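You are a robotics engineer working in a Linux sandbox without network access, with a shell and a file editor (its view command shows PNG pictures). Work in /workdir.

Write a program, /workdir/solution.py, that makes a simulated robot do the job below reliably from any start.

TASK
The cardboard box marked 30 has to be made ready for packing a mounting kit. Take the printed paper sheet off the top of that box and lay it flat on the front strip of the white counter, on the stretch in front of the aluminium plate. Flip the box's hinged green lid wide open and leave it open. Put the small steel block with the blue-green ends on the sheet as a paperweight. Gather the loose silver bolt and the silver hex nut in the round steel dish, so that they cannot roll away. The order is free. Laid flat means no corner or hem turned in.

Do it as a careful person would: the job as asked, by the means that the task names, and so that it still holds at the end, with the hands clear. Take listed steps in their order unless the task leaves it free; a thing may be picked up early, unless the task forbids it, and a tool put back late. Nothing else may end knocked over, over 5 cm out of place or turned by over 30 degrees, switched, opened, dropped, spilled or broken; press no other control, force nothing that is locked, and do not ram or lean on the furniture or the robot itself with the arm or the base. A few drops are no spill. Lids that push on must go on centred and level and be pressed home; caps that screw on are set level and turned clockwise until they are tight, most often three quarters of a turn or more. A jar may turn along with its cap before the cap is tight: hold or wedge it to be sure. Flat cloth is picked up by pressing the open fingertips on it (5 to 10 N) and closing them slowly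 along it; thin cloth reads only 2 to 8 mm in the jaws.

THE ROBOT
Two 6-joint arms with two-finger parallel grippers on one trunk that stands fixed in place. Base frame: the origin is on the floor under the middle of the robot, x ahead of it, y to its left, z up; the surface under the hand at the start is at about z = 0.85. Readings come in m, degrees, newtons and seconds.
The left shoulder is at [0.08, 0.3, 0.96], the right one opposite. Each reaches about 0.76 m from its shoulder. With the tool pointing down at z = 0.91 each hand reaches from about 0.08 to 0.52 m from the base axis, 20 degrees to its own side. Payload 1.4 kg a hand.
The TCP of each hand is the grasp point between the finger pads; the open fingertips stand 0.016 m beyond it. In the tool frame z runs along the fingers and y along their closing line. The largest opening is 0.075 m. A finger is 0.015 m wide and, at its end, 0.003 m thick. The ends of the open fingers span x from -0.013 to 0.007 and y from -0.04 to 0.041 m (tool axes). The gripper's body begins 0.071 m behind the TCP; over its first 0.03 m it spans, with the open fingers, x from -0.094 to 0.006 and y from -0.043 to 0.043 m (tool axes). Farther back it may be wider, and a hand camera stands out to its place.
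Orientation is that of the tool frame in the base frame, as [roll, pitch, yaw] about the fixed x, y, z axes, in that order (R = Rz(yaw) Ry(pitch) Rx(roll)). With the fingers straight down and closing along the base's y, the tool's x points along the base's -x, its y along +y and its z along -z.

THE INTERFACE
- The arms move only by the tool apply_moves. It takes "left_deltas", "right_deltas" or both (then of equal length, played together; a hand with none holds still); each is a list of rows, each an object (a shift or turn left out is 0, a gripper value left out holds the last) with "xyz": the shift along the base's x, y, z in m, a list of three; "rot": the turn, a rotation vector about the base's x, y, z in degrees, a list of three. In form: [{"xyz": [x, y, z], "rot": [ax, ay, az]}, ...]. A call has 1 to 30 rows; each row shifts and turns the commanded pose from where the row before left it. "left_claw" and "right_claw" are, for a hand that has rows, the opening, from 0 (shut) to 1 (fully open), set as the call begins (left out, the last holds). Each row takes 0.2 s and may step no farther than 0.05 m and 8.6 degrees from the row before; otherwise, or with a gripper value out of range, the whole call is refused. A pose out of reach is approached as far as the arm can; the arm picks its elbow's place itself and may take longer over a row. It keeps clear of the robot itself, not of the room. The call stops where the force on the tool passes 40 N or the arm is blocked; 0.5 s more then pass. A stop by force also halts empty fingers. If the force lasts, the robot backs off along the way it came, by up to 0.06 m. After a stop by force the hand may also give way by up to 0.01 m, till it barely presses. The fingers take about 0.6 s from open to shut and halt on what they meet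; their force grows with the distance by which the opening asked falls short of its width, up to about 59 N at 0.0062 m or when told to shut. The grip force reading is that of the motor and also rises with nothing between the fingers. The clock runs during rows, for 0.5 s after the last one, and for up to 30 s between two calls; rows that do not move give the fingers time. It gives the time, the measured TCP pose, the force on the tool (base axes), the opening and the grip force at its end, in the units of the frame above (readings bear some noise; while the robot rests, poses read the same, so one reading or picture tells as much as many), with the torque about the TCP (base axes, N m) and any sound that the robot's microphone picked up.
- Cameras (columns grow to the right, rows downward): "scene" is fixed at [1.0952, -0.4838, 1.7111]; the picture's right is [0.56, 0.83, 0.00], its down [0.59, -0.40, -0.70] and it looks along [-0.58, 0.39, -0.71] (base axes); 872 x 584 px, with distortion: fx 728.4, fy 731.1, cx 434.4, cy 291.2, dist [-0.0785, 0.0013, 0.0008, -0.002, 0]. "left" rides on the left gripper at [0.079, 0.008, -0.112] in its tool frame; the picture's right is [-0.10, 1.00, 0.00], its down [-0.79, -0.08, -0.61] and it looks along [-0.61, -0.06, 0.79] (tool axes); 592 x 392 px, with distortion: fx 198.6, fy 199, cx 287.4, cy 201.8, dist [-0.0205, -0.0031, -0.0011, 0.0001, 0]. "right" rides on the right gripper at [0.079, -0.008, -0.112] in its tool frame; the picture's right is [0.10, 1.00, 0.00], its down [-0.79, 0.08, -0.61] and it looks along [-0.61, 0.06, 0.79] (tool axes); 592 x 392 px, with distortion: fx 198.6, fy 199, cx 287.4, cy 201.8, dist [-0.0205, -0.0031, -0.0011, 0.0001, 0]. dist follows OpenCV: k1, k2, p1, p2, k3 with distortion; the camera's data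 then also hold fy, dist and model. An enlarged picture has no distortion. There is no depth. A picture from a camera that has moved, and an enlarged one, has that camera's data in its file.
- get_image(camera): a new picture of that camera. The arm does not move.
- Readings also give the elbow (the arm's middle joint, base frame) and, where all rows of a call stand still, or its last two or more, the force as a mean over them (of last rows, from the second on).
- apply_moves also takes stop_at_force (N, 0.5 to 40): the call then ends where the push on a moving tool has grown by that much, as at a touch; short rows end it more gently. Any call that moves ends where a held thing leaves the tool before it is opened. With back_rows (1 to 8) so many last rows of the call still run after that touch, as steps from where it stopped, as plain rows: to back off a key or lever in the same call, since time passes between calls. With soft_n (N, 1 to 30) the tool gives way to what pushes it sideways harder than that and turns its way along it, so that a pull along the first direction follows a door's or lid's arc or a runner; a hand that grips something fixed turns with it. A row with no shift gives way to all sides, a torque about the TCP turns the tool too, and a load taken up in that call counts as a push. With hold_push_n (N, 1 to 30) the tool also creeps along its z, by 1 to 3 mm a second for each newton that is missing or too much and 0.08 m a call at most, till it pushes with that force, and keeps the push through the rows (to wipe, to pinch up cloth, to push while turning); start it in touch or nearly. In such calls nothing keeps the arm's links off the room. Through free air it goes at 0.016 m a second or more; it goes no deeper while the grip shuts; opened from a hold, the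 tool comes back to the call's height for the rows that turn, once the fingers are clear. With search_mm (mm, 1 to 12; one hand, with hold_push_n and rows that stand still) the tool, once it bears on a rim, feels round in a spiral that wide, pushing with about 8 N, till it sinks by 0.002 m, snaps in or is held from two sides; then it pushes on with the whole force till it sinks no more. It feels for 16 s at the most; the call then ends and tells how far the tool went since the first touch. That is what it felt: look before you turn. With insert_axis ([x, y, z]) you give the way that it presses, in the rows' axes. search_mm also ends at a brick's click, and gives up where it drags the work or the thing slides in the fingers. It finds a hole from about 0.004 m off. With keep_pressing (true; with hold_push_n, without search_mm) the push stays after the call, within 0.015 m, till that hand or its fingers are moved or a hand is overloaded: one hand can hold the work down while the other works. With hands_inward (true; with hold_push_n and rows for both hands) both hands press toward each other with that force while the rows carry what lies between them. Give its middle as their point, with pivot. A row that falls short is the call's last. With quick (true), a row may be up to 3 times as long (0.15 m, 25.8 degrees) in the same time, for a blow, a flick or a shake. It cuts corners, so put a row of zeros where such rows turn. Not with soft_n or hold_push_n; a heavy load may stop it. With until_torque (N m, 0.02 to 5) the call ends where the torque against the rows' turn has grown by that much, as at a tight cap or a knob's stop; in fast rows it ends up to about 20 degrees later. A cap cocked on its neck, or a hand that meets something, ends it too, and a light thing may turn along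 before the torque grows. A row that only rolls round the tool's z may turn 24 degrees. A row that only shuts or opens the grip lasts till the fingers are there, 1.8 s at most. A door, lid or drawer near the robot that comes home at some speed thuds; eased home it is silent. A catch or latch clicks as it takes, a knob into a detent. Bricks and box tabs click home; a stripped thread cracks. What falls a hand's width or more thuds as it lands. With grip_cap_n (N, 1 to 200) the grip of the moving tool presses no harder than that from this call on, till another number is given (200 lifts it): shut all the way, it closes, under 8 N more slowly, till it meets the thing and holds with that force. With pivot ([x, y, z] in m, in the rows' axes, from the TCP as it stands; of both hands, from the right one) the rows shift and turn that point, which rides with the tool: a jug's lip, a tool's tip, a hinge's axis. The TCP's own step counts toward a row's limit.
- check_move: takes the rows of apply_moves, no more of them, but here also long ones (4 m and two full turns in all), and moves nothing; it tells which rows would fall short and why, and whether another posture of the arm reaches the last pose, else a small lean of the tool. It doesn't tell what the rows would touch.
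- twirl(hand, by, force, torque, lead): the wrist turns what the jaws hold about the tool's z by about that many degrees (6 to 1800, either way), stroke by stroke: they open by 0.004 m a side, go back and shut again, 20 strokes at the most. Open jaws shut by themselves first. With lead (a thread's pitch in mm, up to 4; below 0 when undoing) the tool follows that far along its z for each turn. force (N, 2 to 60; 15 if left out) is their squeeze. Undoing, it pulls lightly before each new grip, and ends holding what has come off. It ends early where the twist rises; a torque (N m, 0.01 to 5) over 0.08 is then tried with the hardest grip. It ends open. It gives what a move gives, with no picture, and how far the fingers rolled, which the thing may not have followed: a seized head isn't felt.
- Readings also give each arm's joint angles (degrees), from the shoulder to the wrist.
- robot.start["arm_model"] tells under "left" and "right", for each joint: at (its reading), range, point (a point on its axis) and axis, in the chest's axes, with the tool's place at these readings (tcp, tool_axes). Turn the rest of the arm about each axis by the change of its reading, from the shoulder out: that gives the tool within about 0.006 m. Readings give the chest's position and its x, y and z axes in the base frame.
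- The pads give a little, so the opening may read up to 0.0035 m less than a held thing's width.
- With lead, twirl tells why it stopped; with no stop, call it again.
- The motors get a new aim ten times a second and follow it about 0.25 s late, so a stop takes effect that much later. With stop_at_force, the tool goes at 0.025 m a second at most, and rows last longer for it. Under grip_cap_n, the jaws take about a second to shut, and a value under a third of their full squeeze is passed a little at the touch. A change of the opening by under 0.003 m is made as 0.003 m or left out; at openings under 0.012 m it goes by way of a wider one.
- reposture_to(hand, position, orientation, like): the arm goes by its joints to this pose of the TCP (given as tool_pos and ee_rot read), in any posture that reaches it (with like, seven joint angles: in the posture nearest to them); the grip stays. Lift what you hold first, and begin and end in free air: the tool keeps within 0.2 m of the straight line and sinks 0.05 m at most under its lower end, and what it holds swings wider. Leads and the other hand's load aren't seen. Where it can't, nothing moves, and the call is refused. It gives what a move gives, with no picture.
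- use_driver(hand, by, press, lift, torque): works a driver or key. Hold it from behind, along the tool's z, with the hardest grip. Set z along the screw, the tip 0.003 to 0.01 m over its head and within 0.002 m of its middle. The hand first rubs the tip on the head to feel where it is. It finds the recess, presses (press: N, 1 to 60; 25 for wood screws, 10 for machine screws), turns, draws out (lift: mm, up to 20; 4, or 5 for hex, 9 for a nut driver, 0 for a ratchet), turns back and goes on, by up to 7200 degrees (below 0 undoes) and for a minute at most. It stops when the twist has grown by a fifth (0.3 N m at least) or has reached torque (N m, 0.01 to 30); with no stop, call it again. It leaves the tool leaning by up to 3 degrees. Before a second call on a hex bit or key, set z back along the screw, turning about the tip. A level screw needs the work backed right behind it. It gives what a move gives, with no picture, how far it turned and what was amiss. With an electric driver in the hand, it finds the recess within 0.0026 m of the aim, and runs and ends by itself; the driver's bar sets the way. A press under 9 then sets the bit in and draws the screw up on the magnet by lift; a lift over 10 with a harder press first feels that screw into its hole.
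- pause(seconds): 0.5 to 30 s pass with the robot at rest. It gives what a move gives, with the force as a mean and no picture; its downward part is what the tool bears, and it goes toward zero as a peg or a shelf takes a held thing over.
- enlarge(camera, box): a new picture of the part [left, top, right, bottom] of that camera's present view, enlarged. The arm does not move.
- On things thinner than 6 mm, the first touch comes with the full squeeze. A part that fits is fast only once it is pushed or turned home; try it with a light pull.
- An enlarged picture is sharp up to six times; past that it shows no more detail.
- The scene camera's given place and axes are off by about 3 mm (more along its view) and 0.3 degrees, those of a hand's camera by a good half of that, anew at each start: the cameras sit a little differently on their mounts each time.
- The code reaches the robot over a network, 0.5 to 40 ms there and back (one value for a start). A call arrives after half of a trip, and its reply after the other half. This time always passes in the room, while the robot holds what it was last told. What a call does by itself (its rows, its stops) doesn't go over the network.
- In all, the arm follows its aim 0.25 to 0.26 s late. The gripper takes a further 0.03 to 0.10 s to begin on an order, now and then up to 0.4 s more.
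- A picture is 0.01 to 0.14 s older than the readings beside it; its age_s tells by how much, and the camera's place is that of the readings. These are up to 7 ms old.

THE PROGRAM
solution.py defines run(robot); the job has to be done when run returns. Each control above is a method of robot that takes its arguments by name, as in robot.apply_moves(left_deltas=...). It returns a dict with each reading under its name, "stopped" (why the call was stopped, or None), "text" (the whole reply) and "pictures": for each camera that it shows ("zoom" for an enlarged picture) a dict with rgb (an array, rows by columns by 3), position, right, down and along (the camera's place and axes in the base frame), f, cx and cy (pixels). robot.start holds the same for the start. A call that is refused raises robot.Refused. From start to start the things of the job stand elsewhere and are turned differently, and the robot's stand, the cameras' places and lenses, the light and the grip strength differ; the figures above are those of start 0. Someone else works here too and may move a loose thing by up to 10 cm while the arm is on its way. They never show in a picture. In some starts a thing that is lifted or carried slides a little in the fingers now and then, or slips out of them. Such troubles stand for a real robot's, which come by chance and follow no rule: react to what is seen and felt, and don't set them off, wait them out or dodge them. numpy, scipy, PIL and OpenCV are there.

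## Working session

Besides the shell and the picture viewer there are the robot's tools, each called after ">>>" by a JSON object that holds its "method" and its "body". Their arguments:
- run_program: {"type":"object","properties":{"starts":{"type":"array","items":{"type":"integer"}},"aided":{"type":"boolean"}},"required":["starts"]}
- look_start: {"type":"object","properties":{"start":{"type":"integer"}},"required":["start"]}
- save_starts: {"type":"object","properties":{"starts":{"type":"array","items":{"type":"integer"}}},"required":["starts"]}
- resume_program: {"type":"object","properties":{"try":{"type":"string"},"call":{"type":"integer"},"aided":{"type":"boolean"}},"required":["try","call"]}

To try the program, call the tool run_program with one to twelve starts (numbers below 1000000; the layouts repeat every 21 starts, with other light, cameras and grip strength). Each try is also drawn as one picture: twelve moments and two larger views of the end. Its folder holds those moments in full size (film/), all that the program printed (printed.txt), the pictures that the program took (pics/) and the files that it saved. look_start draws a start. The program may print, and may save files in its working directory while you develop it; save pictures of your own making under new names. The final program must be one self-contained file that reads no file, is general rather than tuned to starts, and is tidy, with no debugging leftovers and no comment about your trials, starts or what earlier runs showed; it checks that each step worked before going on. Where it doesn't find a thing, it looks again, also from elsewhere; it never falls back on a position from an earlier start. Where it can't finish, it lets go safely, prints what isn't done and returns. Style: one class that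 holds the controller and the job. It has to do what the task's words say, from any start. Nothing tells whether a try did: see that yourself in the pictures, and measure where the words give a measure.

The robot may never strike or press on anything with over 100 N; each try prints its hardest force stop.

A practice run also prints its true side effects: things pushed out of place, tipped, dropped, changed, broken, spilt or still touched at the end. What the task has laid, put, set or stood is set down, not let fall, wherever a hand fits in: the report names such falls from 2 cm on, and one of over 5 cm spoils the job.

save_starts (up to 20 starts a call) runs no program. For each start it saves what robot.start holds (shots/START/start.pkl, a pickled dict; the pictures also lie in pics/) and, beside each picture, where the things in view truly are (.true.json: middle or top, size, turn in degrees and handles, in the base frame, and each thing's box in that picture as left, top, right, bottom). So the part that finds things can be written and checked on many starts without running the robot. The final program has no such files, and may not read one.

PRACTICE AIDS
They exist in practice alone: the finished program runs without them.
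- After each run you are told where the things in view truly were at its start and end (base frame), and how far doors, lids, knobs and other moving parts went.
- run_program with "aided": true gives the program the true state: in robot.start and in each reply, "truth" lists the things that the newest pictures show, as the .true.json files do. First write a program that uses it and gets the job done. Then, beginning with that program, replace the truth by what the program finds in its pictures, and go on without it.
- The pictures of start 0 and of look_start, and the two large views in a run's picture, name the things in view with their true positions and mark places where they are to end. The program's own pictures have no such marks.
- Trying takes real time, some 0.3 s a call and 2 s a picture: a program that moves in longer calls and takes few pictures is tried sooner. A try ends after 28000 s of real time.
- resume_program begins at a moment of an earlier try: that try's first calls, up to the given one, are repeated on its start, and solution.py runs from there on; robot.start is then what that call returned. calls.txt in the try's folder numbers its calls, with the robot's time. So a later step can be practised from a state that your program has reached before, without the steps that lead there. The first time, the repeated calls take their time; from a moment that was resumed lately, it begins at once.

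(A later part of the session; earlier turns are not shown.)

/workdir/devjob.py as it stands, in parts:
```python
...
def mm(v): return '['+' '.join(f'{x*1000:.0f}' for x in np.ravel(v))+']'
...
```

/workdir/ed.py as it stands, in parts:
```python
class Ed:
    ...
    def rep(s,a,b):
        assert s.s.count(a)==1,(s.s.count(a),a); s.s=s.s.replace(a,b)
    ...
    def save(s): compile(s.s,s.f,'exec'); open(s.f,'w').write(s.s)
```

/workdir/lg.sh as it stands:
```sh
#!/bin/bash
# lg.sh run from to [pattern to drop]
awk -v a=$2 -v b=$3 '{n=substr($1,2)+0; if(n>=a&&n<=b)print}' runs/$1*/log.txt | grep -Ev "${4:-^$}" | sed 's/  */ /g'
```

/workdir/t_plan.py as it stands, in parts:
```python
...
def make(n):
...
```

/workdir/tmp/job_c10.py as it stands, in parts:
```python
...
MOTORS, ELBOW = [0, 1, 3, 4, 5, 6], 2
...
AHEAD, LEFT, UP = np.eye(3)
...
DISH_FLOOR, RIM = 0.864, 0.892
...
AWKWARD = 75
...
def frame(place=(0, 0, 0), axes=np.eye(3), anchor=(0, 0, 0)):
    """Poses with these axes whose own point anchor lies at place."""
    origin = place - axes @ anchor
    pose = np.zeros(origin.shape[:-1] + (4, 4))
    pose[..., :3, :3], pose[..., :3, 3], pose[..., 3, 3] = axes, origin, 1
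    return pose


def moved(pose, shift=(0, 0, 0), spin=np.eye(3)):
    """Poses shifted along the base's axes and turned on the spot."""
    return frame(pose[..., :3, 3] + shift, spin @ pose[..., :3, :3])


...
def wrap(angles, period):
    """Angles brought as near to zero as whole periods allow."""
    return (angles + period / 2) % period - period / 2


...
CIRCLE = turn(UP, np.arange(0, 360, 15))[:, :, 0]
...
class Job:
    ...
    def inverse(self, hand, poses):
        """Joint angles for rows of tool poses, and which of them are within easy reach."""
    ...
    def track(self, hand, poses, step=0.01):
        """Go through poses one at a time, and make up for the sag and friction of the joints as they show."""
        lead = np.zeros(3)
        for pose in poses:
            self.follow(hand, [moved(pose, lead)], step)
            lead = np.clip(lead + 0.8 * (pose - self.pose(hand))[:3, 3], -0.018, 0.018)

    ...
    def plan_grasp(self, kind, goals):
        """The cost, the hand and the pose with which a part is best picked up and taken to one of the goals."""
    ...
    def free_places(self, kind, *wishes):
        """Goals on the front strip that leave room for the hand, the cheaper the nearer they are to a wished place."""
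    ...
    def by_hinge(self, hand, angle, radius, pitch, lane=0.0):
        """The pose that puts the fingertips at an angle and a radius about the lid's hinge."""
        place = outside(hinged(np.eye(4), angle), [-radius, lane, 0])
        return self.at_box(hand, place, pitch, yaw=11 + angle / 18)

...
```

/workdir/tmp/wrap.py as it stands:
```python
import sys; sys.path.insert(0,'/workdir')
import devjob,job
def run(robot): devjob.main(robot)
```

```bash
cd /workdir && cat t_plan.py; cat ed.py
```

```text
import pickle,json,time,sys,glob
from types import SimpleNamespace
import job; from job import *
from devjob import NAMES,mm
def make(n):
    st=pickle.load(open(f'shots/{n}/start.pkl','rb')); j=Job(SimpleNamespace(start=st))
    T={}
    for f in glob.glob(f'shots/{n}/pics/*.true.json')+glob.glob(f'shots/{n}/*.true.json'):
        d=json.load(open(f)); 
        for t in (d if isinstance(d,list) else d.get('things',[])): T[t['name']]=t
    for k,z in (('nut',COUNTER),('bolt',COUNTER),('block',COUNTER),('dish',RIM),('sheet',BOX_TOP)):
        if NAMES[k] in T: t=T[NAMES[k]]; j.things[k]=frame([*t['centre'][:2],z],turn(UP,t.get('yaw',0) if k!='sheet' else 0))
    j.things['box']=j.bench=j.things['sheet']
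    return j
if __name__=='__main__':
  for n in (0,3,4,5,6,7,8,9,10,11,12,14,15,16,18,19):
    j=make(n); out=f'{n} box{mm(j.bench[:2,3])} dish{mm(j.things["dish"][:2,3])}'; t0=time.time()
    for k in ('bolt','nut'):
        if k not in j.things: out+=' no '+k; continue
        offsets = np.vstack([[0, 0, 0], 0.016 * CIRCLE[::3], *[0.024 * CIRCLE[::3]] * (k == "nut")])
        goals=np.column_stack([[*j.things["dish"][:2, 3], DISH_FLOOR] + offsets, 600 * np.linalg.norm(offsets, axis=1)])
        try:
            cc,h,g=j.plan_grasp(k,goals); c,d=j.plan_drops(h,k,g[None],goals)
            out+=f' | {k}{mm(g[:2,3])} {h[0]} tilt{np.degrees(np.arccos(-g[2,2])):.0f} lean{np.degrees(np.arcsin(g[2,1])):.0f} room{1000*j.room(g,PARTS[k].opening,[k]):.0f} c{cc:.0f} off{1000*apart(d[0],j.things["dish"]):.0f}'
            j.things[k]=frame([*(outside(d[0],PINCH)+.016*turn(UP,heading(d[0]))[:,1])[:2],DISH_FLOOR],turn(UP,heading(d[0])))
        except RuntimeError as e: out+=f' | {e}'
    h=j.box_hand(); j.things['sheet']=moved(j.things['sheet'],spin=turn(UP,10)); c,l,sh=j.plan_layout(h); ctr=sh[:3,3]; out+=f' | lay {h[0]} {c:.0f} {mm(ctr[:2]-j.bench[:2,3])} yaw{heading(sh):.0f} p{np.degrees(np.arccos(-l[2,2])):.0f} jut{mm(j.jut(sh))}'
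    if 'block' in j.things:
        try:
            cc,h,g=j.plan_grasp('block',np.array([[*ctr[:2],COUNTER+.005,0]])); out+=f' | block{mm(g[:2,3])} {h[0]} tilt{np.degrees(np.arccos(-g[2,2])):.0f}'
        except RuntimeError as e: out+=f' | {e}'
    print(out,f'{time.time()-t0:.1f}s')
class Ed:
    def __init__(s,f='/workdir/job.py'): s.f=f; s.s=open(f).read()
    def rep(s,a,b):
        assert s.s.count(a)==1,(s.s.count(a),a); s.s=s.s.replace(a,b)
    def span(s,a,b,new):
        assert s.s.count(a)==1,(s.s.count(a),a); i=s.s.index(a); j=s.s.index(b,i+1); s.s=s.s[:i]+new+s.s[j:]
    def save(s): compile(s.s,s.f,'exec'); open(s.f,'w').write(s.s)
```

```bash
cd /workdir && cat > t_nutplan.py <<'E'
from t_plan import *
def d(p): 
    c,h,g=p
    return 'none' if g is None else f'{h[0]} t{np.degrees(np.arccos(-g[2,2])):.0f} c{c:.0f} e{J.inverse(h,moved(g,0.028*UP)[None])[0][0,ELBOW]:.0f}'
for n in (0,3,4,5,6,7,8,9,10,11,12,14,15,16,18,19):
    J=j=make(n); k='nut'
    j.things['bolt']=frame([*j.things['dish'][:2,3]+[0,.016],DISH_FLOOR])
    offsets = np.vstack([[0, 0, 0], 0.016 * CIRCLE[::3], 0.024 * CIRCLE[::3]])
    goals=np.column_stack([[*j.things["dish"][:2, 3], DISH_FLOOR] + offsets, 600 * np.linalg.norm(offsets, axis=1)])
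    p=j.plan_grasp(k,goals); handy=j.free_places(k,[0.4,np.clip(goals[0,1],-.08,.08)]); q=j.plan_grasp(k,handy)
    print(n,mm(j.things[k][:2,3]),d(p),'| via',d(q),'RELOC' if p[0]>AWKWARD and q[0]<p[0]-30 else '')
E
python3 t_nutplan.py > tmp/before.txt
PYTHONPATH=. python3 - <<'E'
from ed import Ed
e=Ed()
e.rep('''        askew = np.abs(wrap(yaw, 180)) * {"nut": 0, "bolt": 0.7, "block": 0.2}[kind]
''','''        askew = np.abs(wrap(yaw, 180)) * {"nut": 0, "bolt": 0.7, "block": 0.2}[kind]
        # The flatter the fingers lie, the less of a low nut they take hold of.
        slant = pitch + 1.2 * np.abs(lean) + (kind == "nut") * (0.3 * pitch + 3 * np.maximum(0, pitch - 25))
''')
e.rep('''            costs += (1.3 if kind == "nut" else 1) * pitch + 1.2 * np.abs(lean) + askew
''','''            costs += slant + askew
''')
e.save()
E
python3 t_nutplan.py > tmp/after.txt; paste -d'\n' tmp/before.txt tmp/after.txt
```

```text
0 [509 24] l t30 c58 e70 | via l t25 c54 e61 
0 [509 24] l t30 c73 e70 | via l t25 c54 e61 
3 [536 37] r t40 c77 e68 | via l t30 c47 e64 RELOC
3 [536 37] r t35 c108 e56 | via l t30 c62 e64 RELOC
4 [437 114] r t35 c66 e66 | via l t0 c321 e85 
4 [437 114] r t30 c81 e55 | via l t0 c321 e85 
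5 [416 101] r t30 c56 e68 | via l t0 c22 e81 
5 [416 101] r t25 c62 e56 | via l t0 c22 e81 
6 [539 -147] r t20 c47 e61 | via r t25 c54 e72 
6 [539 -147] r t20 c47 e61 | via r t25 c54 e72 
7 [531 -82] r t25 c49 e65 | via r t25 c41 e65 
7 [531 -82] r t25 c49 e65 | via r t25 c41 e65 
8 [494 -178] r t0 c20 e70 | via r t0 c5 e64 
8 [494 -178] r t0 c20 e70 | via r t0 c5 e64 
9 [513 -231] r t0 c20 e66 | via r t0 c5 e66 
9 [513 -231] r t0 c20 e66 | via r t0 c5 e66 
10 [497 126] l t25 c44 e79 | via l t25 c270 e79 
10 [497 126] l t25 c44 e79 | via l t25 c270 e79 
11 [431 33] r t20 c42 e64 | via l t0 c18 e71 
11 [431 33] r t20 c42 e64 | via l t0 c18 e71 
12 [507 60] r t35 c68 e61 | via l t25 c33 e71 
12 [507 60] r t35 c98 e61 | via l t25 c33 e71 RELOC
14 [449 -91] r t0 c19 e69 | via r t0 c4 e68 
14 [449 -91] r t0 c19 e69 | via r t0 c4 e68 
15 [493 9] r t30 c54 e70 | via l t25 c34 e64 
15 [493 9] r t25 c56 e58 | via l t25 c34 e64 
16 [462 57] r t30 c54 e67 | via l t15 c32 e66 
16 [462 57] r t25 c61 e55 | via l t15 c32 e66 
18 [511 -35] r t25 c49 e63 | via r t25 c47 e63 
18 [511 -35] r t25 c49 e63 | via r t25 c47 e63 
19 [448 -31] r t0 c30 e63 | via r t0 c25 e63 
19 [448 -31] r t0 c30 e63 | via r t0 c25 e63 
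```

```bash
cd /workdir && PYTHONPATH=. python3 - <<'E'
from ed import Ed
e=Ed()
e.rep("(0.3 * pitch + 3 * np.maximum(0, pitch - 25))","(0.3 * pitch + 6 * np.maximum(0, pitch - 30))")
e.rep('''            self.track(hand, [self.by_hinge(hand, *stage, 0.035) for stage in ((147, 0.031, 71), (154, 0.03, 68))])
''','''            self.track(hand, [self.by_hinge(hand, *stage, 0.035) for stage in (
                (147, 0.031, 71), (154, 0.03, 68), (158, 0.03, 68))])
''')
e.save()
E
python3 t_nutplan.py > tmp/after.txt; diff tmp/before.txt tmp/after.txt; diff tmp/job_c10.py job.py; cp tmp/wrap.py solution.py; cat sm.py | head -30
```

```text
2,3c2,3
< 3 [536 37] r t40 c77 e68 | via l t30 c47 e64 RELOC
< 4 [437 114] r t35 c66 e66 | via l t0 c321 e85 
---
> 3 [536 37] r t35 c108 e56 | via l t30 c47 e64 RELOC
> 4 [437 114] r t30 c66 e55 | via l t0 c321 e85 
11c11
< 12 [507 60] r t35 c68 e61 | via l t25 c33 e71 
---
> 12 [507 60] r t35 c98 e61 | via l t25 c33 e71 RELOC
733a734,735
>         # The flatter the fingers lie, the less of a low nut they take hold of.
>         slant = pitch + 1.2 * np.abs(lean) + (kind == "nut") * (0.3 * pitch + 6 * np.maximum(0, pitch - 30))
737c739
<             costs += (1.3 if kind == "nut" else 1) * pitch + 1.2 * np.abs(lean) + askew
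---
>             costs += slant + askew
1129c1131,1132
<             self.track(hand, [self.by_hinge(hand, *stage, 0.035) for stage in ((147, 0.031, 71), (154, 0.03, 68))])
---
>             self.track(hand, [self.by_hinge(hand, *stage, 0.035) for stage in (
>                 (147, 0.031, 71), (154, 0.03, 68), (158, 0.03, 68))])
import sys,glob,re,os
for d in sorted(glob.glob(f'/workdir/runs/{sys.argv[1]}*')):
    if not os.path.exists(d+'/log.txt'): continue
    L=open(d+'/log.txt').read().splitlines(); o=[os.path.basename(d)]
    for l in L:
        w=l.split()
        if len(w)<2: continue
        if w[1]=='grasp': o.append(f'{w[0]} {w[2]}:{w[3][0]} t{w[8]}')
        elif w[1]=='glimpse' and w[2]!='scene': o.append(w[5][1:] if w[5]!='|' else '-')
        elif w[1]=='overhang': o.append('oh'+w[2][1:-1]+'/'+w[4].split('.')[0])
        elif w[1]=='align': o.append('al'+w[3][1:])
        elif w[1]=='lid': o.append(f'lid{w[2]}({w[4][1:-1]})')
        elif w[1]=='Starting': o.append('!!'+w[0]+' '+' '.join(w[5:]))
        elif w[1]=='STEP': o.append(('' if w[3]=='True' else 'FAILED ')+'|')
    print(' '.join(o),L[-1].split()[-1] if 'STEP' in L[-1] else '')
```

>>> {"method": "run_program", "body": {"starts": [222,214,217,218,219,213], "aided": true}}

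```text
start 222: the program ran to its end; ended at 354 s after 272 calls; force stops 0; side effects: none; picture: runs/082_start222/film.png
truly, at the start (base frame, m): printed paper sheet middle [0.695, 0.095, 0.918], its own corners [[0.641, 0.178, 0.918], [0.642, 0.013, 0.92], [0.749, 0.013, 0.918], [0.748, 0.178, 0.919]], 100% lying open; counter front strip top [0.455, 0.12, 0.85], turned -90.0 degrees; white cardboard box lid middle [0.691, 0.095, 0.916], turned to -0.0 degrees (shut 0.0, open 165.0); small sample block middle [0.572, 0.362, 0.859], turned 79.0 degrees; bolt middle [0.442, -0.114, 0.859], turned -129.0 degrees; parts dish top [0.419, -0.28, 0.864], turned -35.0 degrees; nut middle [0.507, 0.06, 0.854], turned -102.0 degrees; steel parts dish middle [0.419, -0.28, 0.871], turned -35.0 degrees; dark laptop down key middle [0.72, 0.306, 0.868], slid to -0.0 (shut 0.0, open 0.002); dark laptop up key middle [0.72, 0.324, 0.868], slid to -0.0 (shut 0.0, open 0.002); dark laptop right key middle [0.721, 0.288, 0.868], slid to -0.0 (shut 0.0, open 0.002); dark laptop left key middle [0.719, 0.342, 0.868], slid to -0.0 (shut 0.0, open 0.002); dark laptop ctrl key middle [0.718, 0.36, 0.868], slid to -0.0 (shut 0.0, open 0.002); dark laptop alt key middle [0.718, 0.377, 0.868], slid to -0.0 (shut 0.0, open 0.002); dark laptop shift key middle [0.738, 0.322, 0.868], slid to -0.0 (shut 0.0, open 0.002); dark laptop end key middle [0.74, 0.289, 0.868], slid to -0.0 (shut 0.0, open 0.002)
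truly, at the end (base frame, m): printed paper sheet middle [0.479, 0.064, 0.85], its own corners [[0.424, 0.146, 0.85], [0.428, -0.019, 0.852], [0.535, -0.017, 0.85], [0.531, 0.148, 0.851]], 100% lying open; counter front strip top [0.455, 0.12, 0.85], turned -90.0 degrees; white cardboard box lid middle [0.824, 0.097, 0.935], turned to 165.0 degrees (shut 0.0, open 165.0); small sample block middle [0.487, 0.053, 0.86], turned 40.0 degrees; bolt middle [0.41, -0.267, 0.873], turned -153.0 degrees; parts dish top [0.419, -0.28, 0.864], turned -35.0 degrees; nut middle [0.434, -0.301, 0.868], turned -125.0 degrees; steel parts dish middle [0.419, -0.28, 0.871], turned -35.0 degrees; demo flyer middle [0.435, -0.68, 0.85], its own corners [[0.35, -0.777, 0.85], [0.498, -0.792, 0.85], [0.52, -0.583, 0.85], [0.372, -0.568, 0.85]], 100% lying open; grey laptop network plug middle [0.645, -0.477, 0.862], turned 1.0 degrees
truly, parts that move: white cardboard box lid turns from 0 (shut) to 165 (open) degrees: -0 at the start, -0 to 165 on the way, 165 at the end; dark laptop down key slides from 0 (shut) to 2 (open) mm: -0 at the start, -0 to -0 on the way, -0 at the end; dark laptop up key slides from 0 (shut) to 2 (open) mm: -0 at the start, -0 to -0 on the way, -0 at the end; dark laptop right key slides from 0 (shut) to 2 (open) mm: -0 at the start, -0 to -0 on the way, -0 at the end; dark laptop left key slides from 0 (shut) to 2 (open) mm: -0 at the start, -0 to -0 on the way, -0 at the end; dark laptop ctrl key slides from 0 (shut) to 2 (open) mm: -0 at the start, -0 to -0 on the way, -0 at the end; dark laptop alt key slides from 0 (shut) to 2 (open) mm: -0 at the start, -0 to -0 on the way, -0 at the end; dark laptop shift key slides from 0 (shut) to 2 (open) mm: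 -0 at the start, -0 to -0 on the way, -0 at the end
#272 The job is done.

start 214: the program ran to its end; ended at 342 s after 271 calls; force stops 0; side effects: none; picture: runs/082_start214/film.png
truly, at the start (base frame, m): printed paper sheet middle [0.695, 0.145, 0.918], its own corners [[0.641, 0.228, 0.918], [0.642, 0.063, 0.92], [0.749, 0.063, 0.918], [0.748, 0.228, 0.919]], 100% lying open; counter front strip top [0.455, 0.17, 0.85], turned -90.0 degrees; white cardboard box lid middle [0.691, 0.145, 0.916], turned to -0.0 degrees (shut 0.0, open 165.0); small sample block middle [0.56, 0.416, 0.859], turned -39.0 degrees; bolt middle [0.582, -0.058, 0.859], turned 21.0 degrees; parts dish top [0.411, -0.057, 0.864], turned -135.0 degrees; nut middle [0.437, 0.114, 0.854], turned -60.0 degrees; steel parts dish middle [0.411, -0.057, 0.871], turned -135.0 degrees; grey laptop network plug middle [0.645, -0.427, 0.862], turned 1.0 degrees; grey laptop ctrl key middle [0.672, -0.462, 0.873], slid to -0.0 (shut 0.0, open 0.002); dark laptop right key middle [0.721, 0.338, 0.868], slid to -0.0 (shut 0.0, open 0.002); dark laptop down key middle [0.72, 0.356, 0.868], slid to -0.0 (shut 0.0, open 0.002); grey laptop fn key middle [0.672, -0.482, 0.873], slid to -0.0 (shut 0.0, open 0.002); demo flyer middle [0.435, -0.63, 0.85], its own corners [[0.35, -0.727, 0.85], [0.498, -0.742, 0.85], [0.52, -0.533, 0.85], [0.372, -0.518, 0.85]], 100% lying open; dark laptop up key middle [0.72, 0.374, 0.868], slid to -0.0 (shut 0.0, open 0.002); dark laptop left key middle [0.719, 0.392, 0.868], slid to -0.0 (shut 0.0, open 0.002)
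truly, at the end (base frame, m): printed paper sheet middle [0.479, 0.122, 0.85], its own corners [[0.421, 0.201, 0.85], [0.431, 0.037, 0.852], [0.538, 0.043, 0.85], [0.528, 0.208, 0.851]], 100% lying open; counter front strip top [0.455, 0.17, 0.85], turned -90.0 degrees; white cardboard box lid middle [0.82, 0.148, 0.935], turned to 165.0 degrees (shut 0.0, open 165.0); small sample block middle [0.491, 0.125, 0.86], turned -73.0 degrees; bolt middle [0.429, -0.068, 0.873], turned 30.0 degrees; parts dish top [0.411, -0.057, 0.864], turned -135.0 degrees; nut middle [0.391, -0.034, 0.868], turned -41.0 degrees; demo flyer middle [0.435, -0.63, 0.85], its own corners [[0.35, -0.727, 0.85], [0.498, -0.742, 0.85], [0.52, -0.533, 0.85], [0.372, -0.518, 0.85]], 100% lying open; steel parts dish middle [0.411, -0.057, 0.871], turned -135.0 degrees; grey laptop network plug middle [0.645, -0.427, 0.862], turned 1.0 degrees; grey laptop ctrl key middle [0.672, -0.462, 0.873], slid to -0.0 (shut 0.0, open 0.002)
truly, parts that move: white cardboard box lid turns from 0 (shut) to 165 (open) degrees: -0 at the start, -0 to 165 on the way, 165 at the end; grey laptop ctrl key slides from 0 (shut) to 2 (open) mm: -0 at the start, -0 to -0 on the way, -0 at the end; dark laptop right key slides from 0 (shut) to 2 (open) mm: -0 at the start, -0 to -0 on the way, -0 at the end; dark laptop down key slides from 0 (shut) to 2 (open) mm: -0 at the start, -0 to -0 on the way, -0 at the end; grey laptop fn key slides from 0 (shut) to 2 (open) mm: -0 at the start, -0 to -0 on the way, -0 at the end; dark laptop up key slides from 0 (shut) to 2 (open) mm: -0 at the start, -0 to -0 on the way, -0 at the end; dark laptop left key slides from 0 (shut) to 2 (open) mm: -0 at the start, -0 to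 -0 on the way, -0 at the end; grey laptop shift key slides from 0 (shut) to 2 (open) mm: -0 at the start, -0 to -0 on the way, -0 at the end
#31 Starting a step afresh: the bolt has been moved.
#271 The job is done.

start 217: the program ran to its end; ended at 331 s after 251 calls; force stops 0; side effects: none; picture: runs/082_start217/film.png
truly, at the start (base frame, m): printed paper sheet middle [0.645, 0.045, 0.918], its own corners [[0.591, 0.128, 0.918], [0.592, -0.037, 0.92], [0.699, -0.037, 0.918], [0.698, 0.128, 0.919]], 100% lying open; counter front strip top [0.405, 0.07, 0.85], turned -90.0 degrees; white cardboard box lid middle [0.641, 0.045, 0.916], turned to -0.0 degrees (shut 0.0, open 165.0); small sample block middle [0.402, 0.396, 0.859], turned -55.0 degrees; bolt middle [0.507, -0.149, 0.859], turned -157.0 degrees; parts dish top [0.352, -0.192, 0.864], turned -112.0 degrees; nut middle [0.531, -0.082, 0.854], turned -131.0 degrees; steel parts dish middle [0.352, -0.192, 0.871], turned -112.0 degrees; grey laptop network plug middle [0.595, -0.527, 0.862], turned 1.0 degrees; suction tool middle [0.67, -0.192, 1.026], turned 87.0 degrees; dark laptop ctrl key middle [0.668, 0.31, 0.868], slid to -0.0 (shut 0.0, open 0.002); dark laptop alt key middle [0.668, 0.327, 0.868], slid to -0.0 (shut 0.0, open 0.002); dark laptop left key middle [0.669, 0.292, 0.868], slid to -0.0 (shut 0.0, open 0.002); dark laptop up key middle [0.67, 0.274, 0.868], slid to -0.0 (shut 0.0, open 0.002); dark laptop down key middle [0.67, 0.256, 0.868], slid to -0.0 (shut 0.0, open 0.002); dark laptop right key middle [0.671, 0.238, 0.868], slid to -0.0 (shut 0.0, open 0.002)
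truly, at the end (base frame, m): printed paper sheet middle [0.429, 0.007, 0.85], its own corners [[0.375, 0.09, 0.85], [0.376, -0.075, 0.852], [0.483, -0.075, 0.85], [0.482, 0.09, 0.851]], 100% lying open; counter front strip top [0.405, 0.07, 0.85], turned -90.0 degrees; white cardboard box lid middle [0.767, 0.045, 0.934], turned to 165.0 degrees (shut 0.0, open 165.0); small sample block middle [0.427, -0.019, 0.86], turned -78.0 degrees; bolt middle [0.367, -0.207, 0.873], turned -158.0 degrees; parts dish top [0.352, -0.192, 0.864], turned -112.0 degrees; nut middle [0.362, -0.17, 0.868], turned -137.0 degrees; steel parts dish middle [0.352, -0.192, 0.871], turned -112.0 degrees; grey laptop network plug middle [0.595, -0.527, 0.862], turned 1.0 degrees; dark laptop space key middle [0.665, 0.388, 0.868], slid to -0.0 (shut 0.0, open 0.002); demo flyer middle [0.385, -0.73, 0.85], its own corners [[0.3, -0.827, 0.85], [0.448, -0.842, 0.85], [0.47, -0.633, 0.85], [0.322, -0.618, 0.85]], 100% lying open; suction tool middle [0.67, -0.192, 1.026], turned 87.0 degrees; dark laptop alt key middle [0.668, 0.327, 0.868], slid to -0.0 (shut 0.0, open 0.002); dark laptop ctrl key middle [0.668, 0.31, 0.868], slid to -0.0 (shut 0.0, open 0.002); grey laptop ctrl key middle [0.622, -0.562, 0.873], slid to -0.0 (shut 0.0, open 0.002); dark laptop left key middle [0.669, 0.292, 0.868], slid to -0.0 (shut 0.0, open 0.002)
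truly, parts that move: white cardboard box lid turns from 0 (shut) to 165 (open) degrees: -0 at the start, -0 to 165 on the way, 165 at the end; dark laptop ctrl key slides from 0 (shut) to 2 (open) mm: -0 at the start, -0 to -0 on the way, -0 at the end; dark laptop alt key slides from 0 (shut) to 2 (open) mm: -0 at the start, -0 to -0 on the way, -0 at the end; dark laptop left key slides from 0 (shut) to 2 (open) mm: -0 at the start, -0 to -0 on the way, -0 at the end; dark laptop up key slides from 0 (shut) to 2 (open) mm: -0 at the start, -0 to -0 on the way, -0 at the end; dark laptop down key slides from 0 (shut) to 2 (open) mm: -0 at the start, -0 to -0 on the way, -0 at the end; dark laptop right key slides from 0 (shut) to 2 (open) mm: -0 at the start, -0 to -0 on the way, -0 at the end; grey laptop ctrl key slides from 0 (shut) to 2 (open) mm: -0 at the start, -0 to -0 on the way, -0 at the end
#202 Starting a step afresh: the block is not where it was.
#251 The job is done.

start 218: the program ran to its end; ended at 304 s after 242 calls; force stops 0; side effects: none; picture: runs/082_start218/film.png
truly, at the start (base frame, m): printed paper sheet middle [0.695, -0.105, 0.918], its own corners [[0.641, -0.022, 0.918], [0.642, -0.187, 0.92], [0.749, -0.187, 0.918], [0.748, -0.022, 0.919]], 100% lying open; counter front strip top [0.455, -0.08, 0.85], turned -90.0 degrees; white cardboard box lid middle [0.691, -0.105, 0.916], turned to -0.0 degrees (shut 0.0, open 165.0); small sample block middle [0.52, 0.132, 0.859], turned -116.0 degrees; bolt middle [0.585, -0.433, 0.859], turned 29.0 degrees; parts dish top [0.42, -0.46, 0.864], turned 45.0 degrees; nut middle [0.494, -0.178, 0.854], turned -44.0 degrees; steel parts dish middle [0.42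, -0.46, 0.871], turned 45.0 degrees; dark laptop menu key middle [0.712, 0.316, 0.868], slid to -0.0 (shut 0.0, open 0.002); dark laptop alt key middle [0.713, 0.298, 0.868], slid to -0.0 (shut 0.0, open 0.002); dark laptop fn key middle [0.712, 0.334, 0.868], slid to -0.0 (shut 0.0, open 0.002); dark laptop ctrl key middle [0.711, 0.354, 0.868], slid to -0.0 (shut 0.0, open 0.002); dark laptop space key middle [0.715, 0.238, 0.868], slid to -0.0 (shut 0.0, open 0.002); dark laptop C key middle [0.732, 0.281, 0.868], slid to -0.0 (shut 0.0, open 0.002); dark laptop shift key middle [0.73, 0.346, 0.868], slid to -0.0 (shut 0.0, open 0.002); dark laptop V key middle [0.733, 0.263, 0.868], slid to -0.0 (shut 0.0, open 0.002)
truly, at the end (base frame, m): printed paper sheet middle [0.476, -0.133, 0.85], its own corners [[0.422, -0.051, 0.85], [0.423, -0.216, 0.852], [0.53, -0.215, 0.85], [0.529, -0.05, 0.851]], 100% lying open; counter front strip top [0.455, -0.08, 0.85], turned -90.0 degrees; white cardboard box lid middle [0.821, -0.106, 0.935], turned to 165.0 degrees (shut 0.0, open 165.0); small sample block middle [0.48, -0.143, 0.86], turned -143.0 degrees; bolt middle [0.432, -0.472, 0.873], turned 18.0 degrees; parts dish top [0.42, -0.46, 0.864], turned 45.0 degrees; nut middle [0.42, -0.436, 0.868], turned -73.0 degrees; steel parts dish middle [0.42, -0.46, 0.871], turned 45.0 degrees
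truly, parts that move: white cardboard box lid turns from 0 (shut) to 165 (open) degrees: -0 at the start, -0 to 165 on the way, 165 at the end; dark laptop menu key slides from 0 (shut) to 2 (open) mm: -0 at the start, -0 to -0 on the way, -0 at the end; dark laptop alt key slides from 0 (shut) to 2 (open) mm: -0 at the start, -0 to -0 on the way, -0 at the end; dark laptop fn key slides from 0 (shut) to 2 (open) mm: -0 at the start, -0 to -0 on the way, -0 at the end; dark laptop ctrl key slides from 0 (shut) to 2 (open) mm: -0 at the start, -0 to -0 on the way, -0 at the end; dark laptop space key slides from 0 (shut) to 2 (open) mm: -0 at the start, -0 to -0 on the way, -0 at the end; dark laptop C key slides from 0 (shut) to 2 (open) mm: -0 at the start, -0 to -0 on the way, -0 at the end; dark laptop shift key slides from 0 (shut) to 2 (open) mm: -0 at the start, -0 to -0 on the way, -0 at the end
#242 The job is done.

start 219: the program ran to its end; ended at 336 s after 265 calls; force stops 0; side effects: none; picture: runs/082_start219/film.png
truly, at the start (base frame, m): printed paper sheet middle [0.695, -0.105, 0.918], its own corners [[0.641, -0.022, 0.918], [0.642, -0.187, 0.92], [0.749, -0.187, 0.918], [0.748, -0.022, 0.919]], 100% lying open; counter front strip top [0.455, -0.08, 0.85], turned -90.0 degrees; white cardboard box lid middle [0.691, -0.105, 0.916], turned to -0.0 degrees (shut 0.0, open 165.0); small sample block middle [0.376, 0.193, 0.859], turned -26.0 degrees; bolt middle [0.472, -0.295, 0.859], turned -50.0 degrees; parts dish top [0.463, -0.477, 0.864], turned -113.0 degrees; nut middle [0.513, -0.231, 0.854], turned -127.0 degrees; steel parts dish middle [0.463, -0.477, 0.871], turned -113.0 degrees; dark laptop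 menu key middle [0.712, 0.316, 0.868], slid to -0.0 (shut 0.0, open 0.002); dark laptop alt key middle [0.713, 0.298, 0.868], slid to -0.0 (shut 0.0, open 0.002); dark laptop fn key middle [0.712, 0.334, 0.868], slid to -0.0 (shut 0.0, open 0.002); dark laptop ctrl key middle [0.711, 0.354, 0.868], slid to -0.0 (shut 0.0, open 0.002); dark laptop network plug middle [0.705, 0.394, 0.86], turned 2.0 degrees; dark laptop space key middle [0.715, 0.238, 0.868], slid to -0.0 (shut 0.0, open 0.002); dark laptop Z key middle [0.731, 0.317, 0.868], slid to -0.0 (shut 0.0, open 0.002); dark laptop X key middle [0.732, 0.299, 0.868], slid to -0.0 (shut 0.0, open 0.002)
truly, at the end (base frame, m): printed paper sheet middle [0.473, -0.142, 0.85], its own corners [[0.42, -0.059, 0.85], [0.419, -0.223, 0.852], [0.526, -0.225, 0.85], [0.527, -0.06, 0.851]], 100% lying open; counter front strip top [0.455, -0.08, 0.85], turned -90.0 degrees; white cardboard box lid middle [0.819, -0.105, 0.935], turned to 165.0 degrees (shut 0.0, open 165.0); small sample block middle [0.479, -0.139, 0.86], turned -50.0 degrees; bolt middle [0.451, -0.473, 0.873], turned -99.0 degrees; parts dish top [0.463, -0.477, 0.864], turned -113.0 degrees; nut middle [0.479, -0.48, 0.868], turned -158.0 degrees; steel parts dish middle [0.463, -0.477, 0.871], turned -113.0 degrees
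truly, parts that move: white cardboard box lid turns from 0 (shut) to 165 (open) degrees: -0 at the start, -0 to 165 on the way, 165 at the end; dark laptop menu key slides from 0 (shut) to 2 (open) mm: -0 at the start, -0 to -0 on the way, -0 at the end; dark laptop alt key slides from 0 (shut) to 2 (open) mm: -0 at the start, -0 to -0 on the way, -0 at the end; dark laptop fn key slides from 0 (shut) to 2 (open) mm: -0 at the start, -0 to -0 on the way, -0 at the end; dark laptop ctrl key slides from 0 (shut) to 2 (open) mm: -0 at the start, -0 to -0 on the way, -0 at the end; dark laptop space key slides from 0 (shut) to 2 (open) mm: -0 at the start, -0 to -0 on the way, -0 at the end; dark laptop Z key slides from 0 (shut) to 2 (open) mm: -0 at the start, -0 to -0 on the way, -0 at the end; dark laptop X key slides from 0 (shut) to 2 (open) mm: -0 at the start, -0 to -0 on the way, -0 at the end
#265 The job is done.

start 213: the program ran to its end; ended at 347 s after 262 calls; force stops 0; side effects: none; picture: runs/082_start213/film.png
truly, at the start (base frame, m): printed paper sheet middle [0.645, 0.045, 0.918], its own corners [[0.591, 0.128, 0.918], [0.592, -0.037, 0.92], [0.699, -0.037, 0.918], [0.698, 0.128, 0.919]], 100% lying open; counter front strip top [0.405, 0.07, 0.85], turned -90.0 degrees; white cardboard box lid middle [0.641, 0.045, 0.916], turned to -0.0 degrees (shut 0.0, open 165.0); small sample block middle [0.378, 0.216, 0.859], turned -42.0 degrees; bolt middle [0.521, -0.194, 0.859], turned 98.0 degrees; parts dish top [0.355, -0.207, 0.864], turned -71.0 degrees; nut middle [0.536, 0.037, 0.854], turned 74.0 degrees; steel parts dish middle [0.355, -0.207, 0.871], turned -71.0 degrees; grey laptop network plug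 middle [0.595, -0.527, 0.862], turned 1.0 degrees; suction tool middle [0.67, -0.192, 1.026], turned 87.0 degrees; dark laptop ctrl key middle [0.668, 0.31, 0.868], slid to -0.0 (shut 0.0, open 0.002); dark laptop alt key middle [0.668, 0.327, 0.868], slid to -0.0 (shut 0.0, open 0.002); dark laptop left key middle [0.669, 0.292, 0.868], slid to -0.0 (shut 0.0, open 0.002); dark laptop up key middle [0.67, 0.274, 0.868], slid to -0.0 (shut 0.0, open 0.002); dark laptop down key middle [0.67, 0.256, 0.868], slid to -0.0 (shut 0.0, open 0.002); dark laptop right key middle [0.671, 0.238, 0.868], slid to -0.0 (shut 0.0, open 0.002)
truly, at the end (base frame, m): printed paper sheet middle [0.427, 0.011, 0.85], its own corners [[0.369, 0.09, 0.85], [0.378, -0.075, 0.852], [0.485, -0.069, 0.85], [0.476, 0.096, 0.851]], 100% lying open; counter front strip top [0.405, 0.07, 0.85], turned -90.0 degrees; white cardboard box lid middle [0.768, 0.047, 0.934], turned to 165.0 degrees (shut 0.0, open 165.0); small sample block middle [0.423, 0.005, 0.86], turned -64.0 degrees; bolt middle [0.373, -0.208, 0.873], turned 99.0 degrees; parts dish top [0.355, -0.207, 0.864], turned -71.0 degrees; nut middle [0.329, -0.21, 0.868], turned 70.0 degrees; steel parts dish middle [0.355, -0.207, 0.871], turned -71.0 degrees; grey laptop network plug middle [0.595, -0.527, 0.862], turned 1.0 degrees; demo flyer middle [0.385, -0.73, 0.85], its own corners [[0.3, -0.827, 0.85], [0.448, -0.842, 0.85], [0.47, -0.633, 0.85], [0.322, -0.618, 0.85]], 100% lying open; dark laptop space key middle [0.665, 0.388, 0.868], slid to -0.0 (shut 0.0, open 0.002); dark laptop alt key middle [0.668, 0.327, 0.868], slid to -0.0 (shut 0.0, open 0.002); dark laptop ctrl key middle [0.668, 0.31, 0.868], slid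 to -0.0 (shut 0.0, open 0.002); dark laptop alt key middle [0.663, 0.448, 0.868], slid to -0.0 (shut 0.0, open 0.002); dark laptop left key middle [0.669, 0.292, 0.868], slid to -0.0 (shut 0.0, open 0.002); grey laptop ctrl key middle [0.622, -0.562, 0.873], slid to -0.0 (shut 0.0, open 0.002)
truly, parts that move: white cardboard box lid turns from 0 (shut) to 165 (open) degrees: -0 at the start, -0 to 165 on the way, 165 at the end; dark laptop ctrl key slides from 0 (shut) to 2 (open) mm: -0 at the start, -0 to -0 on the way, -0 at the end; dark laptop alt key slides from 0 (shut) to 2 (open) mm: -0 at the start, -0 to -0 on the way, -0 at the end; dark laptop left key slides from 0 (shut) to 2 (open) mm: -0 at the start, -0 to -0 on the way, -0 at the end; dark laptop up key slides from 0 (shut) to 2 (open) mm: -0 at the start, -0 to -0 on the way, -0 at the end; dark laptop down key slides from 0 (shut) to 2 (open) mm: -0 at the start, -0 to -0 on the way, -0 at the end; dark laptop right key slides from 0 (shut) to 2 (open) mm: -0 at the start, -0 to -0 on the way, -0 at the end; grey laptop ctrl key slides from 0 (shut) to 2 (open) mm: -0 at the start, -0 to -0 on the way, -0 at the end
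#262 The job is done.
```

```bash
cd /workdir && python3 sm.py 082 | cut -c1-520; for r in runs/082_*; do echo $r; grep "sweep_lid" $r/log.txt | sed 's/  */ /g' | tail -4 | head -3; grep -E '^#[0-9]+ (lid|align)' $r/log.txt | tail -2; done; ./lg.sh 082_start214 1 40 'touch|relax|grip ' | cut -c1-200 | tail -24
```

```text
082_start213 #15 bolt:r t10 .87 .89 .54 .74 | #54 nut:r t35 #54 nut:l t30 #54 nut:l t30 .77 .96 #88 nut:r t0 .91 .97 .52 .96 | al.80 .85 oh-1/-2 .86 oh24/-2 .86 oh37/-1 al.63 | al.81 lid0(-0.0) al.79 al.75 lid48(46.1) al.75 lid165(165.0) | #220 block:l t15 .66 .85 | | | | | | 
082_start214 #16 bolt:r t35 .91 .77 .58 !!#31 the bolt has been moved. #36 bolt:r t35 .87 .74 .53 .51 .47 .52 | #81 nut:r t30 #81 nut:l t10 .95 .96 .94 .65 .52 .82 | al.79 .87 oh-0/-1 .87 oh22/-1 .88 oh36/-1 al.59 | al.79 lid0(-0.0) al.77 al.74 lid48(46.8) al.73 lid165(165.0) | #229 block:l t35 .81 .73 | | | | | | 
082_start217 #16 bolt:r t15 .90 .94 .93 .57 .75 | #61 nut:r t25 .85 .95 .94 .95 .55 .96 | al.80 .87 oh-1/0 .87 oh24/-0 .88 oh34/0 al.62 | al.80 lid0(0.0) al.79 al.76 lid48(43.7) al.76 lid165(165.0) | #199 block:l t20 - !!#202 the block is not where it was. #210 block:l t20 .88 .82 | | | | | | 
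082_start218 #18 bolt:r t31 .86 .97 .60 .68 | #58 nut:r t0 .87 .91 .97 .56 .92 | al.79 .87 oh-1/0 .87 oh22/0 .88 oh35/0 al.59 | al.81 lid0(-0.0) al.67 al.74 lid48(45.4) al.68 lid165(165.0) | #192 block:l t40 .86 .79 .81 | | | | | | 
082_start219 #16 bolt:r t5 .93 .95 .62 .93 | #57 nut:r t15 .89 .97 .98 .70 .93 | al.79 .86 oh0/2 .87 oh18/1 .88 oh36/2 al.52 | al.80 lid0(-0.0) al.72 al.73 lid48(45.1) al.70 lid165(165.0) | #191 block:l t40 .64 .77 .76 .80 .46 .58 .49 .41 | | | | | .47 .60 .48 .41 | 
082_start222 #16 bolt:r t5 .95 .93 .58 .78 | #55 nut:r t35 #55 nut:l t25 #55 nut:l t25 .77 .90 .95 #95 nut:r t0 .91 .97 .49 .94 | al.80 .86 oh-1/-0 .86 oh24/-0 .87 oh34/-0 al.57 | al.81 lid0(0.0) al.79 al.76 lid45(40.5) al.75 lid165(165.0) | #229 block:l t25 .85 .88 | | | | | | 
runs/082_start213
#209 sweep_lid l aim [732 78 939] at 727.8 74.7 944.5 rot [-0.1 -0.5 0.5] op 0.0 F [-12 4 2]
#210 sweep_lid l aim [737 81 932] at 731.9 76.8 938.3 rot [-0.2 -0.4 0.6] op 0.0 F [-13 5 2]
#211 sweep_lid l aim [739 82 928] at 733.8 79.0 935.3 rot [-0.2 -0.5 0.9] op 0.0 F [-9 3 1]
#214 align left 0.75 dz [5] [-2.5 -0.3  0. ] box [662 38] -0.0 | true ('[655 44]', 2.0) 165.0
#215 lid 165 true (165.0, '[710 45 918]')
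runs/082_start214
#217 sweep_lid l aim [783 175 939] at 782.2 173.5 951.9 rot [-0.8 -0.4 0.1] op 0.0 F [-9 2 1]
#218 sweep_lid l aim [784 176 926] at 783.6 175.3 939.3 rot [-0.8 -0.6 -0.1] op 0.0 F [-16 3 0]
#219 sweep_lid l aim [786 176 921] at 785.7 174.9 939.0 rot [-1. -1. 0.1] op 0.0 F [-10 2 4]
#222 align left 0.73 dz [4] [0.1 0.1 0. ] box [715 137] -0.6 | true ('[708 144]', 2.0) 165.0
#223 lid 165 true (165.0, '[763 146 918]')
runs/082_start217
#188 sweep_lid l aim [729 90 939] at 725.2 87.4 946.3 rot [-0.2 -0.5 0.9] op 0.0 F [-9 4 0]
#189 sweep_lid l aim [733 92 930] at 729.6 88.4 938.8 rot [-0.2 -0.7 0.6] op 0.0 F [-11 3 0]
#190 sweep_lid l aim [735 93 926] at 731.4 89.5 933.6 rot [-0.1 -0.5 0.9] op 0.0 F [-6 2 2]
#193 align left 0.76 dz [11] [-2.4 -1.6  0.1] box [662 47] 1.1 | true ('[655 44]', 1.0) 165.0
#194 lid 165 true (165.0, '[710 44 918]')
runs/082_start218
#181 sweep_lid r aim [783 -75 943] at 782.0 -71.7 954.9 rot [ 0.4 -0.4 0.1] op 0.0 F [-14 -6 2]
#182 sweep_lid r aim [785 -75 939] at 783.8 -70.7 958.5 rot [ 0.8 -1.3 0.2] op 0.0 F [-4 -1 3]
#183 sweep_lid r aim [783 -73 930] at 783.1 -73.0 930.0 rot [0. 0. 0.] op 0.0 F [0 0 1]
#186 align right 0.68 dz [7] [-0.  -0.1 -0. ] box [715 -102] -1.6 | true ('[709 -102]', -2.0) 165.0
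#187 lid 165 true (165.0, '[764 -104 918]')
runs/082_start219
#180 sweep_lid r aim [774 -64 939] at 772.5 -61.7 953.8 rot [ 1.1 -0.9 0.3] op 0.0 F [-11 -5 1]
#181 sweep_lid r aim [776 -66 924] at 775.9 -62.4 941.7 rot [ 1.3 -1.2 0.4] op 0.0 F [-16 -6 1]
#182 sweep_lid r aim [776 -67 918] at 777.2 -62.0 942.1 rot [ 1.5 -1.7 0.1] op 0.0 F [6 3 3]
#185 align right 0.70 dz [-8] [-0.6  4.  -0. ] box [705 -95] 0.9 | true ('[707 -103]', -1.0) 165.0
#186 lid 165 true (165.0, '[762 -104 918]')
runs/082_start222
#218 sweep_lid l aim [782 134 939] at 780.2 130.9 947.0 rot [-0.6 -0.9 1. ] op 0.0 F [-11 2 1]
#219 sweep_lid l aim [785 136 930] at 783.0 133.1 937.6 rot [-0.7 -0.9 0.6] op 0.0 F [-10 3 0]
#220 sweep_lid l aim [787 137 927] at 784.7 133.0 938.0 rot [-0.8 -1.2 0.9] op 0.0 F [-10 1 2]
#223 align left 0.75 dz [7] [ 1.1 -0.6 -0. ] box [716 93] 1.4 | true ('[712 93]', 2.0) 165.0
#224 lid 165 true (165.0, '[767 95 918]')
#12 glimpse scene dish 0.015 0.56 [422 -53 892] 0 | true ('[411 -57 871]', -135.0)
#13 glimpse scene bolt 0.19 0.49 [710 253 850] 0; 0.49 [431 106 850] 40; 0.47 [573 401 850] 45 | true ('[582 -58 859]', 21.0)
#14 glimpse scene bolt 0.19 0.88 [590 -51 850] -155; 0.56 [588 -297 850] 70; 0.54 [720 -296 850] 60 | true ('[582 -58 859]', 21.0)
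#15 glimpse scene bolt 0.19 0.46 [542 428 850] 50; 0.45 [575 403 850] 50; 0.41 [704 542 850] 80 | true ('[582 -58 859]', 21.0)
#16 glimpse scene bolt 0.015 0.92 [591 -51 850] -155 | true ('[582 -58 859]', 21.0)
#16 grasp bolt right [585 -54 866] tilt 35 lean 0 yaw -155 cost 48
#17 travel r aim [585 -54 936] at 580.4 -58.0 937.3 rot [-0. 0.9 0.2] op 40.0 F [-9 -5 -2]
#18 straddle r aim [585 -54 903] at 586.1 -55.1 911.2 rot [ 0.6 -0.6 0.2] op 40.0 F [2 1 2]
#19 glimpse right bolt 0.04 0.91 [572 -70 850] -160; 0.25 [631 -74 850] 180 | true ('[582 -58 859]', 21.0)
#20 straddle r aim [565 -73 903] at 565.0 -71.1 897.2 rot [0.1 0.8 0.9] op 40.0 F [10 4 0]
#21 glimpse right bolt 0.04 0.77 [570 -73 850] -160 | true ('[582 -58 859]', 21.0)
#22 straddle r aim [563 -76 874] at 563.6 -72.9 878.3 rot [ 0.5 -0. 0.7] op 40.0 F [1 2 1]
#31 glimpse right bolt 0.03 0.58 [563 -72 850] -135 | true ('[582 -58 859]', 21.0)
#31 Starting a step afresh: the bolt has been moved.
#32 withdraw r aim [563 -76 882] at 558.4 -75.4 868.9 rot [-0.2 1.6 0.8] op 40.0 F [-4 -2 -2]
#33 withdraw r aim [563 -76 912] at 560.3 -74.0 900.4 rot [-0.1 1.4 0.8] op 40.0 F [-4 -1 -4]
#34 travel r aim [270 -360 1030] at 272.4 -359.7 1029.8 rot [-0.1 -0.5 0.3] op 40.0 F [2 1 2]
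#35 glimpse scene dish 0.11 0.63 [420 -53 892] 0 | true ('[411 -57 871]', -135.0)
#36 glimpse scene bolt 0.03 0.90 [591 -51 850] -155 | true ('[582 -58 859]', 21.0)
#36 grasp bolt right [585 -54 866] tilt 35 lean 0 yaw -155 cost 48
#37 travel r aim [585 -54 936] at 579.5 -56.9 938.7 rot [-0.1 0.8 0.3] op 40.0 F [-3 -2 0]
#38 straddle r aim [585 -54 903] at 582.8 -55.2 910.6 rot [ 0.3 -0.2 0.2] op 40.0 F [5 2 3]
#39 glimpse right bolt 0.055 0.87 [572 -70 850] -160; 0.29 [646 -78 850] -170 | true ('[582 -58 859]', 21.0)
#40 straddle r aim [565 -73 903] at 563.0 -71.4 896.2 rot [-0.3 1.4 0.6] op 40.0 F [ 2 1 -1]
```

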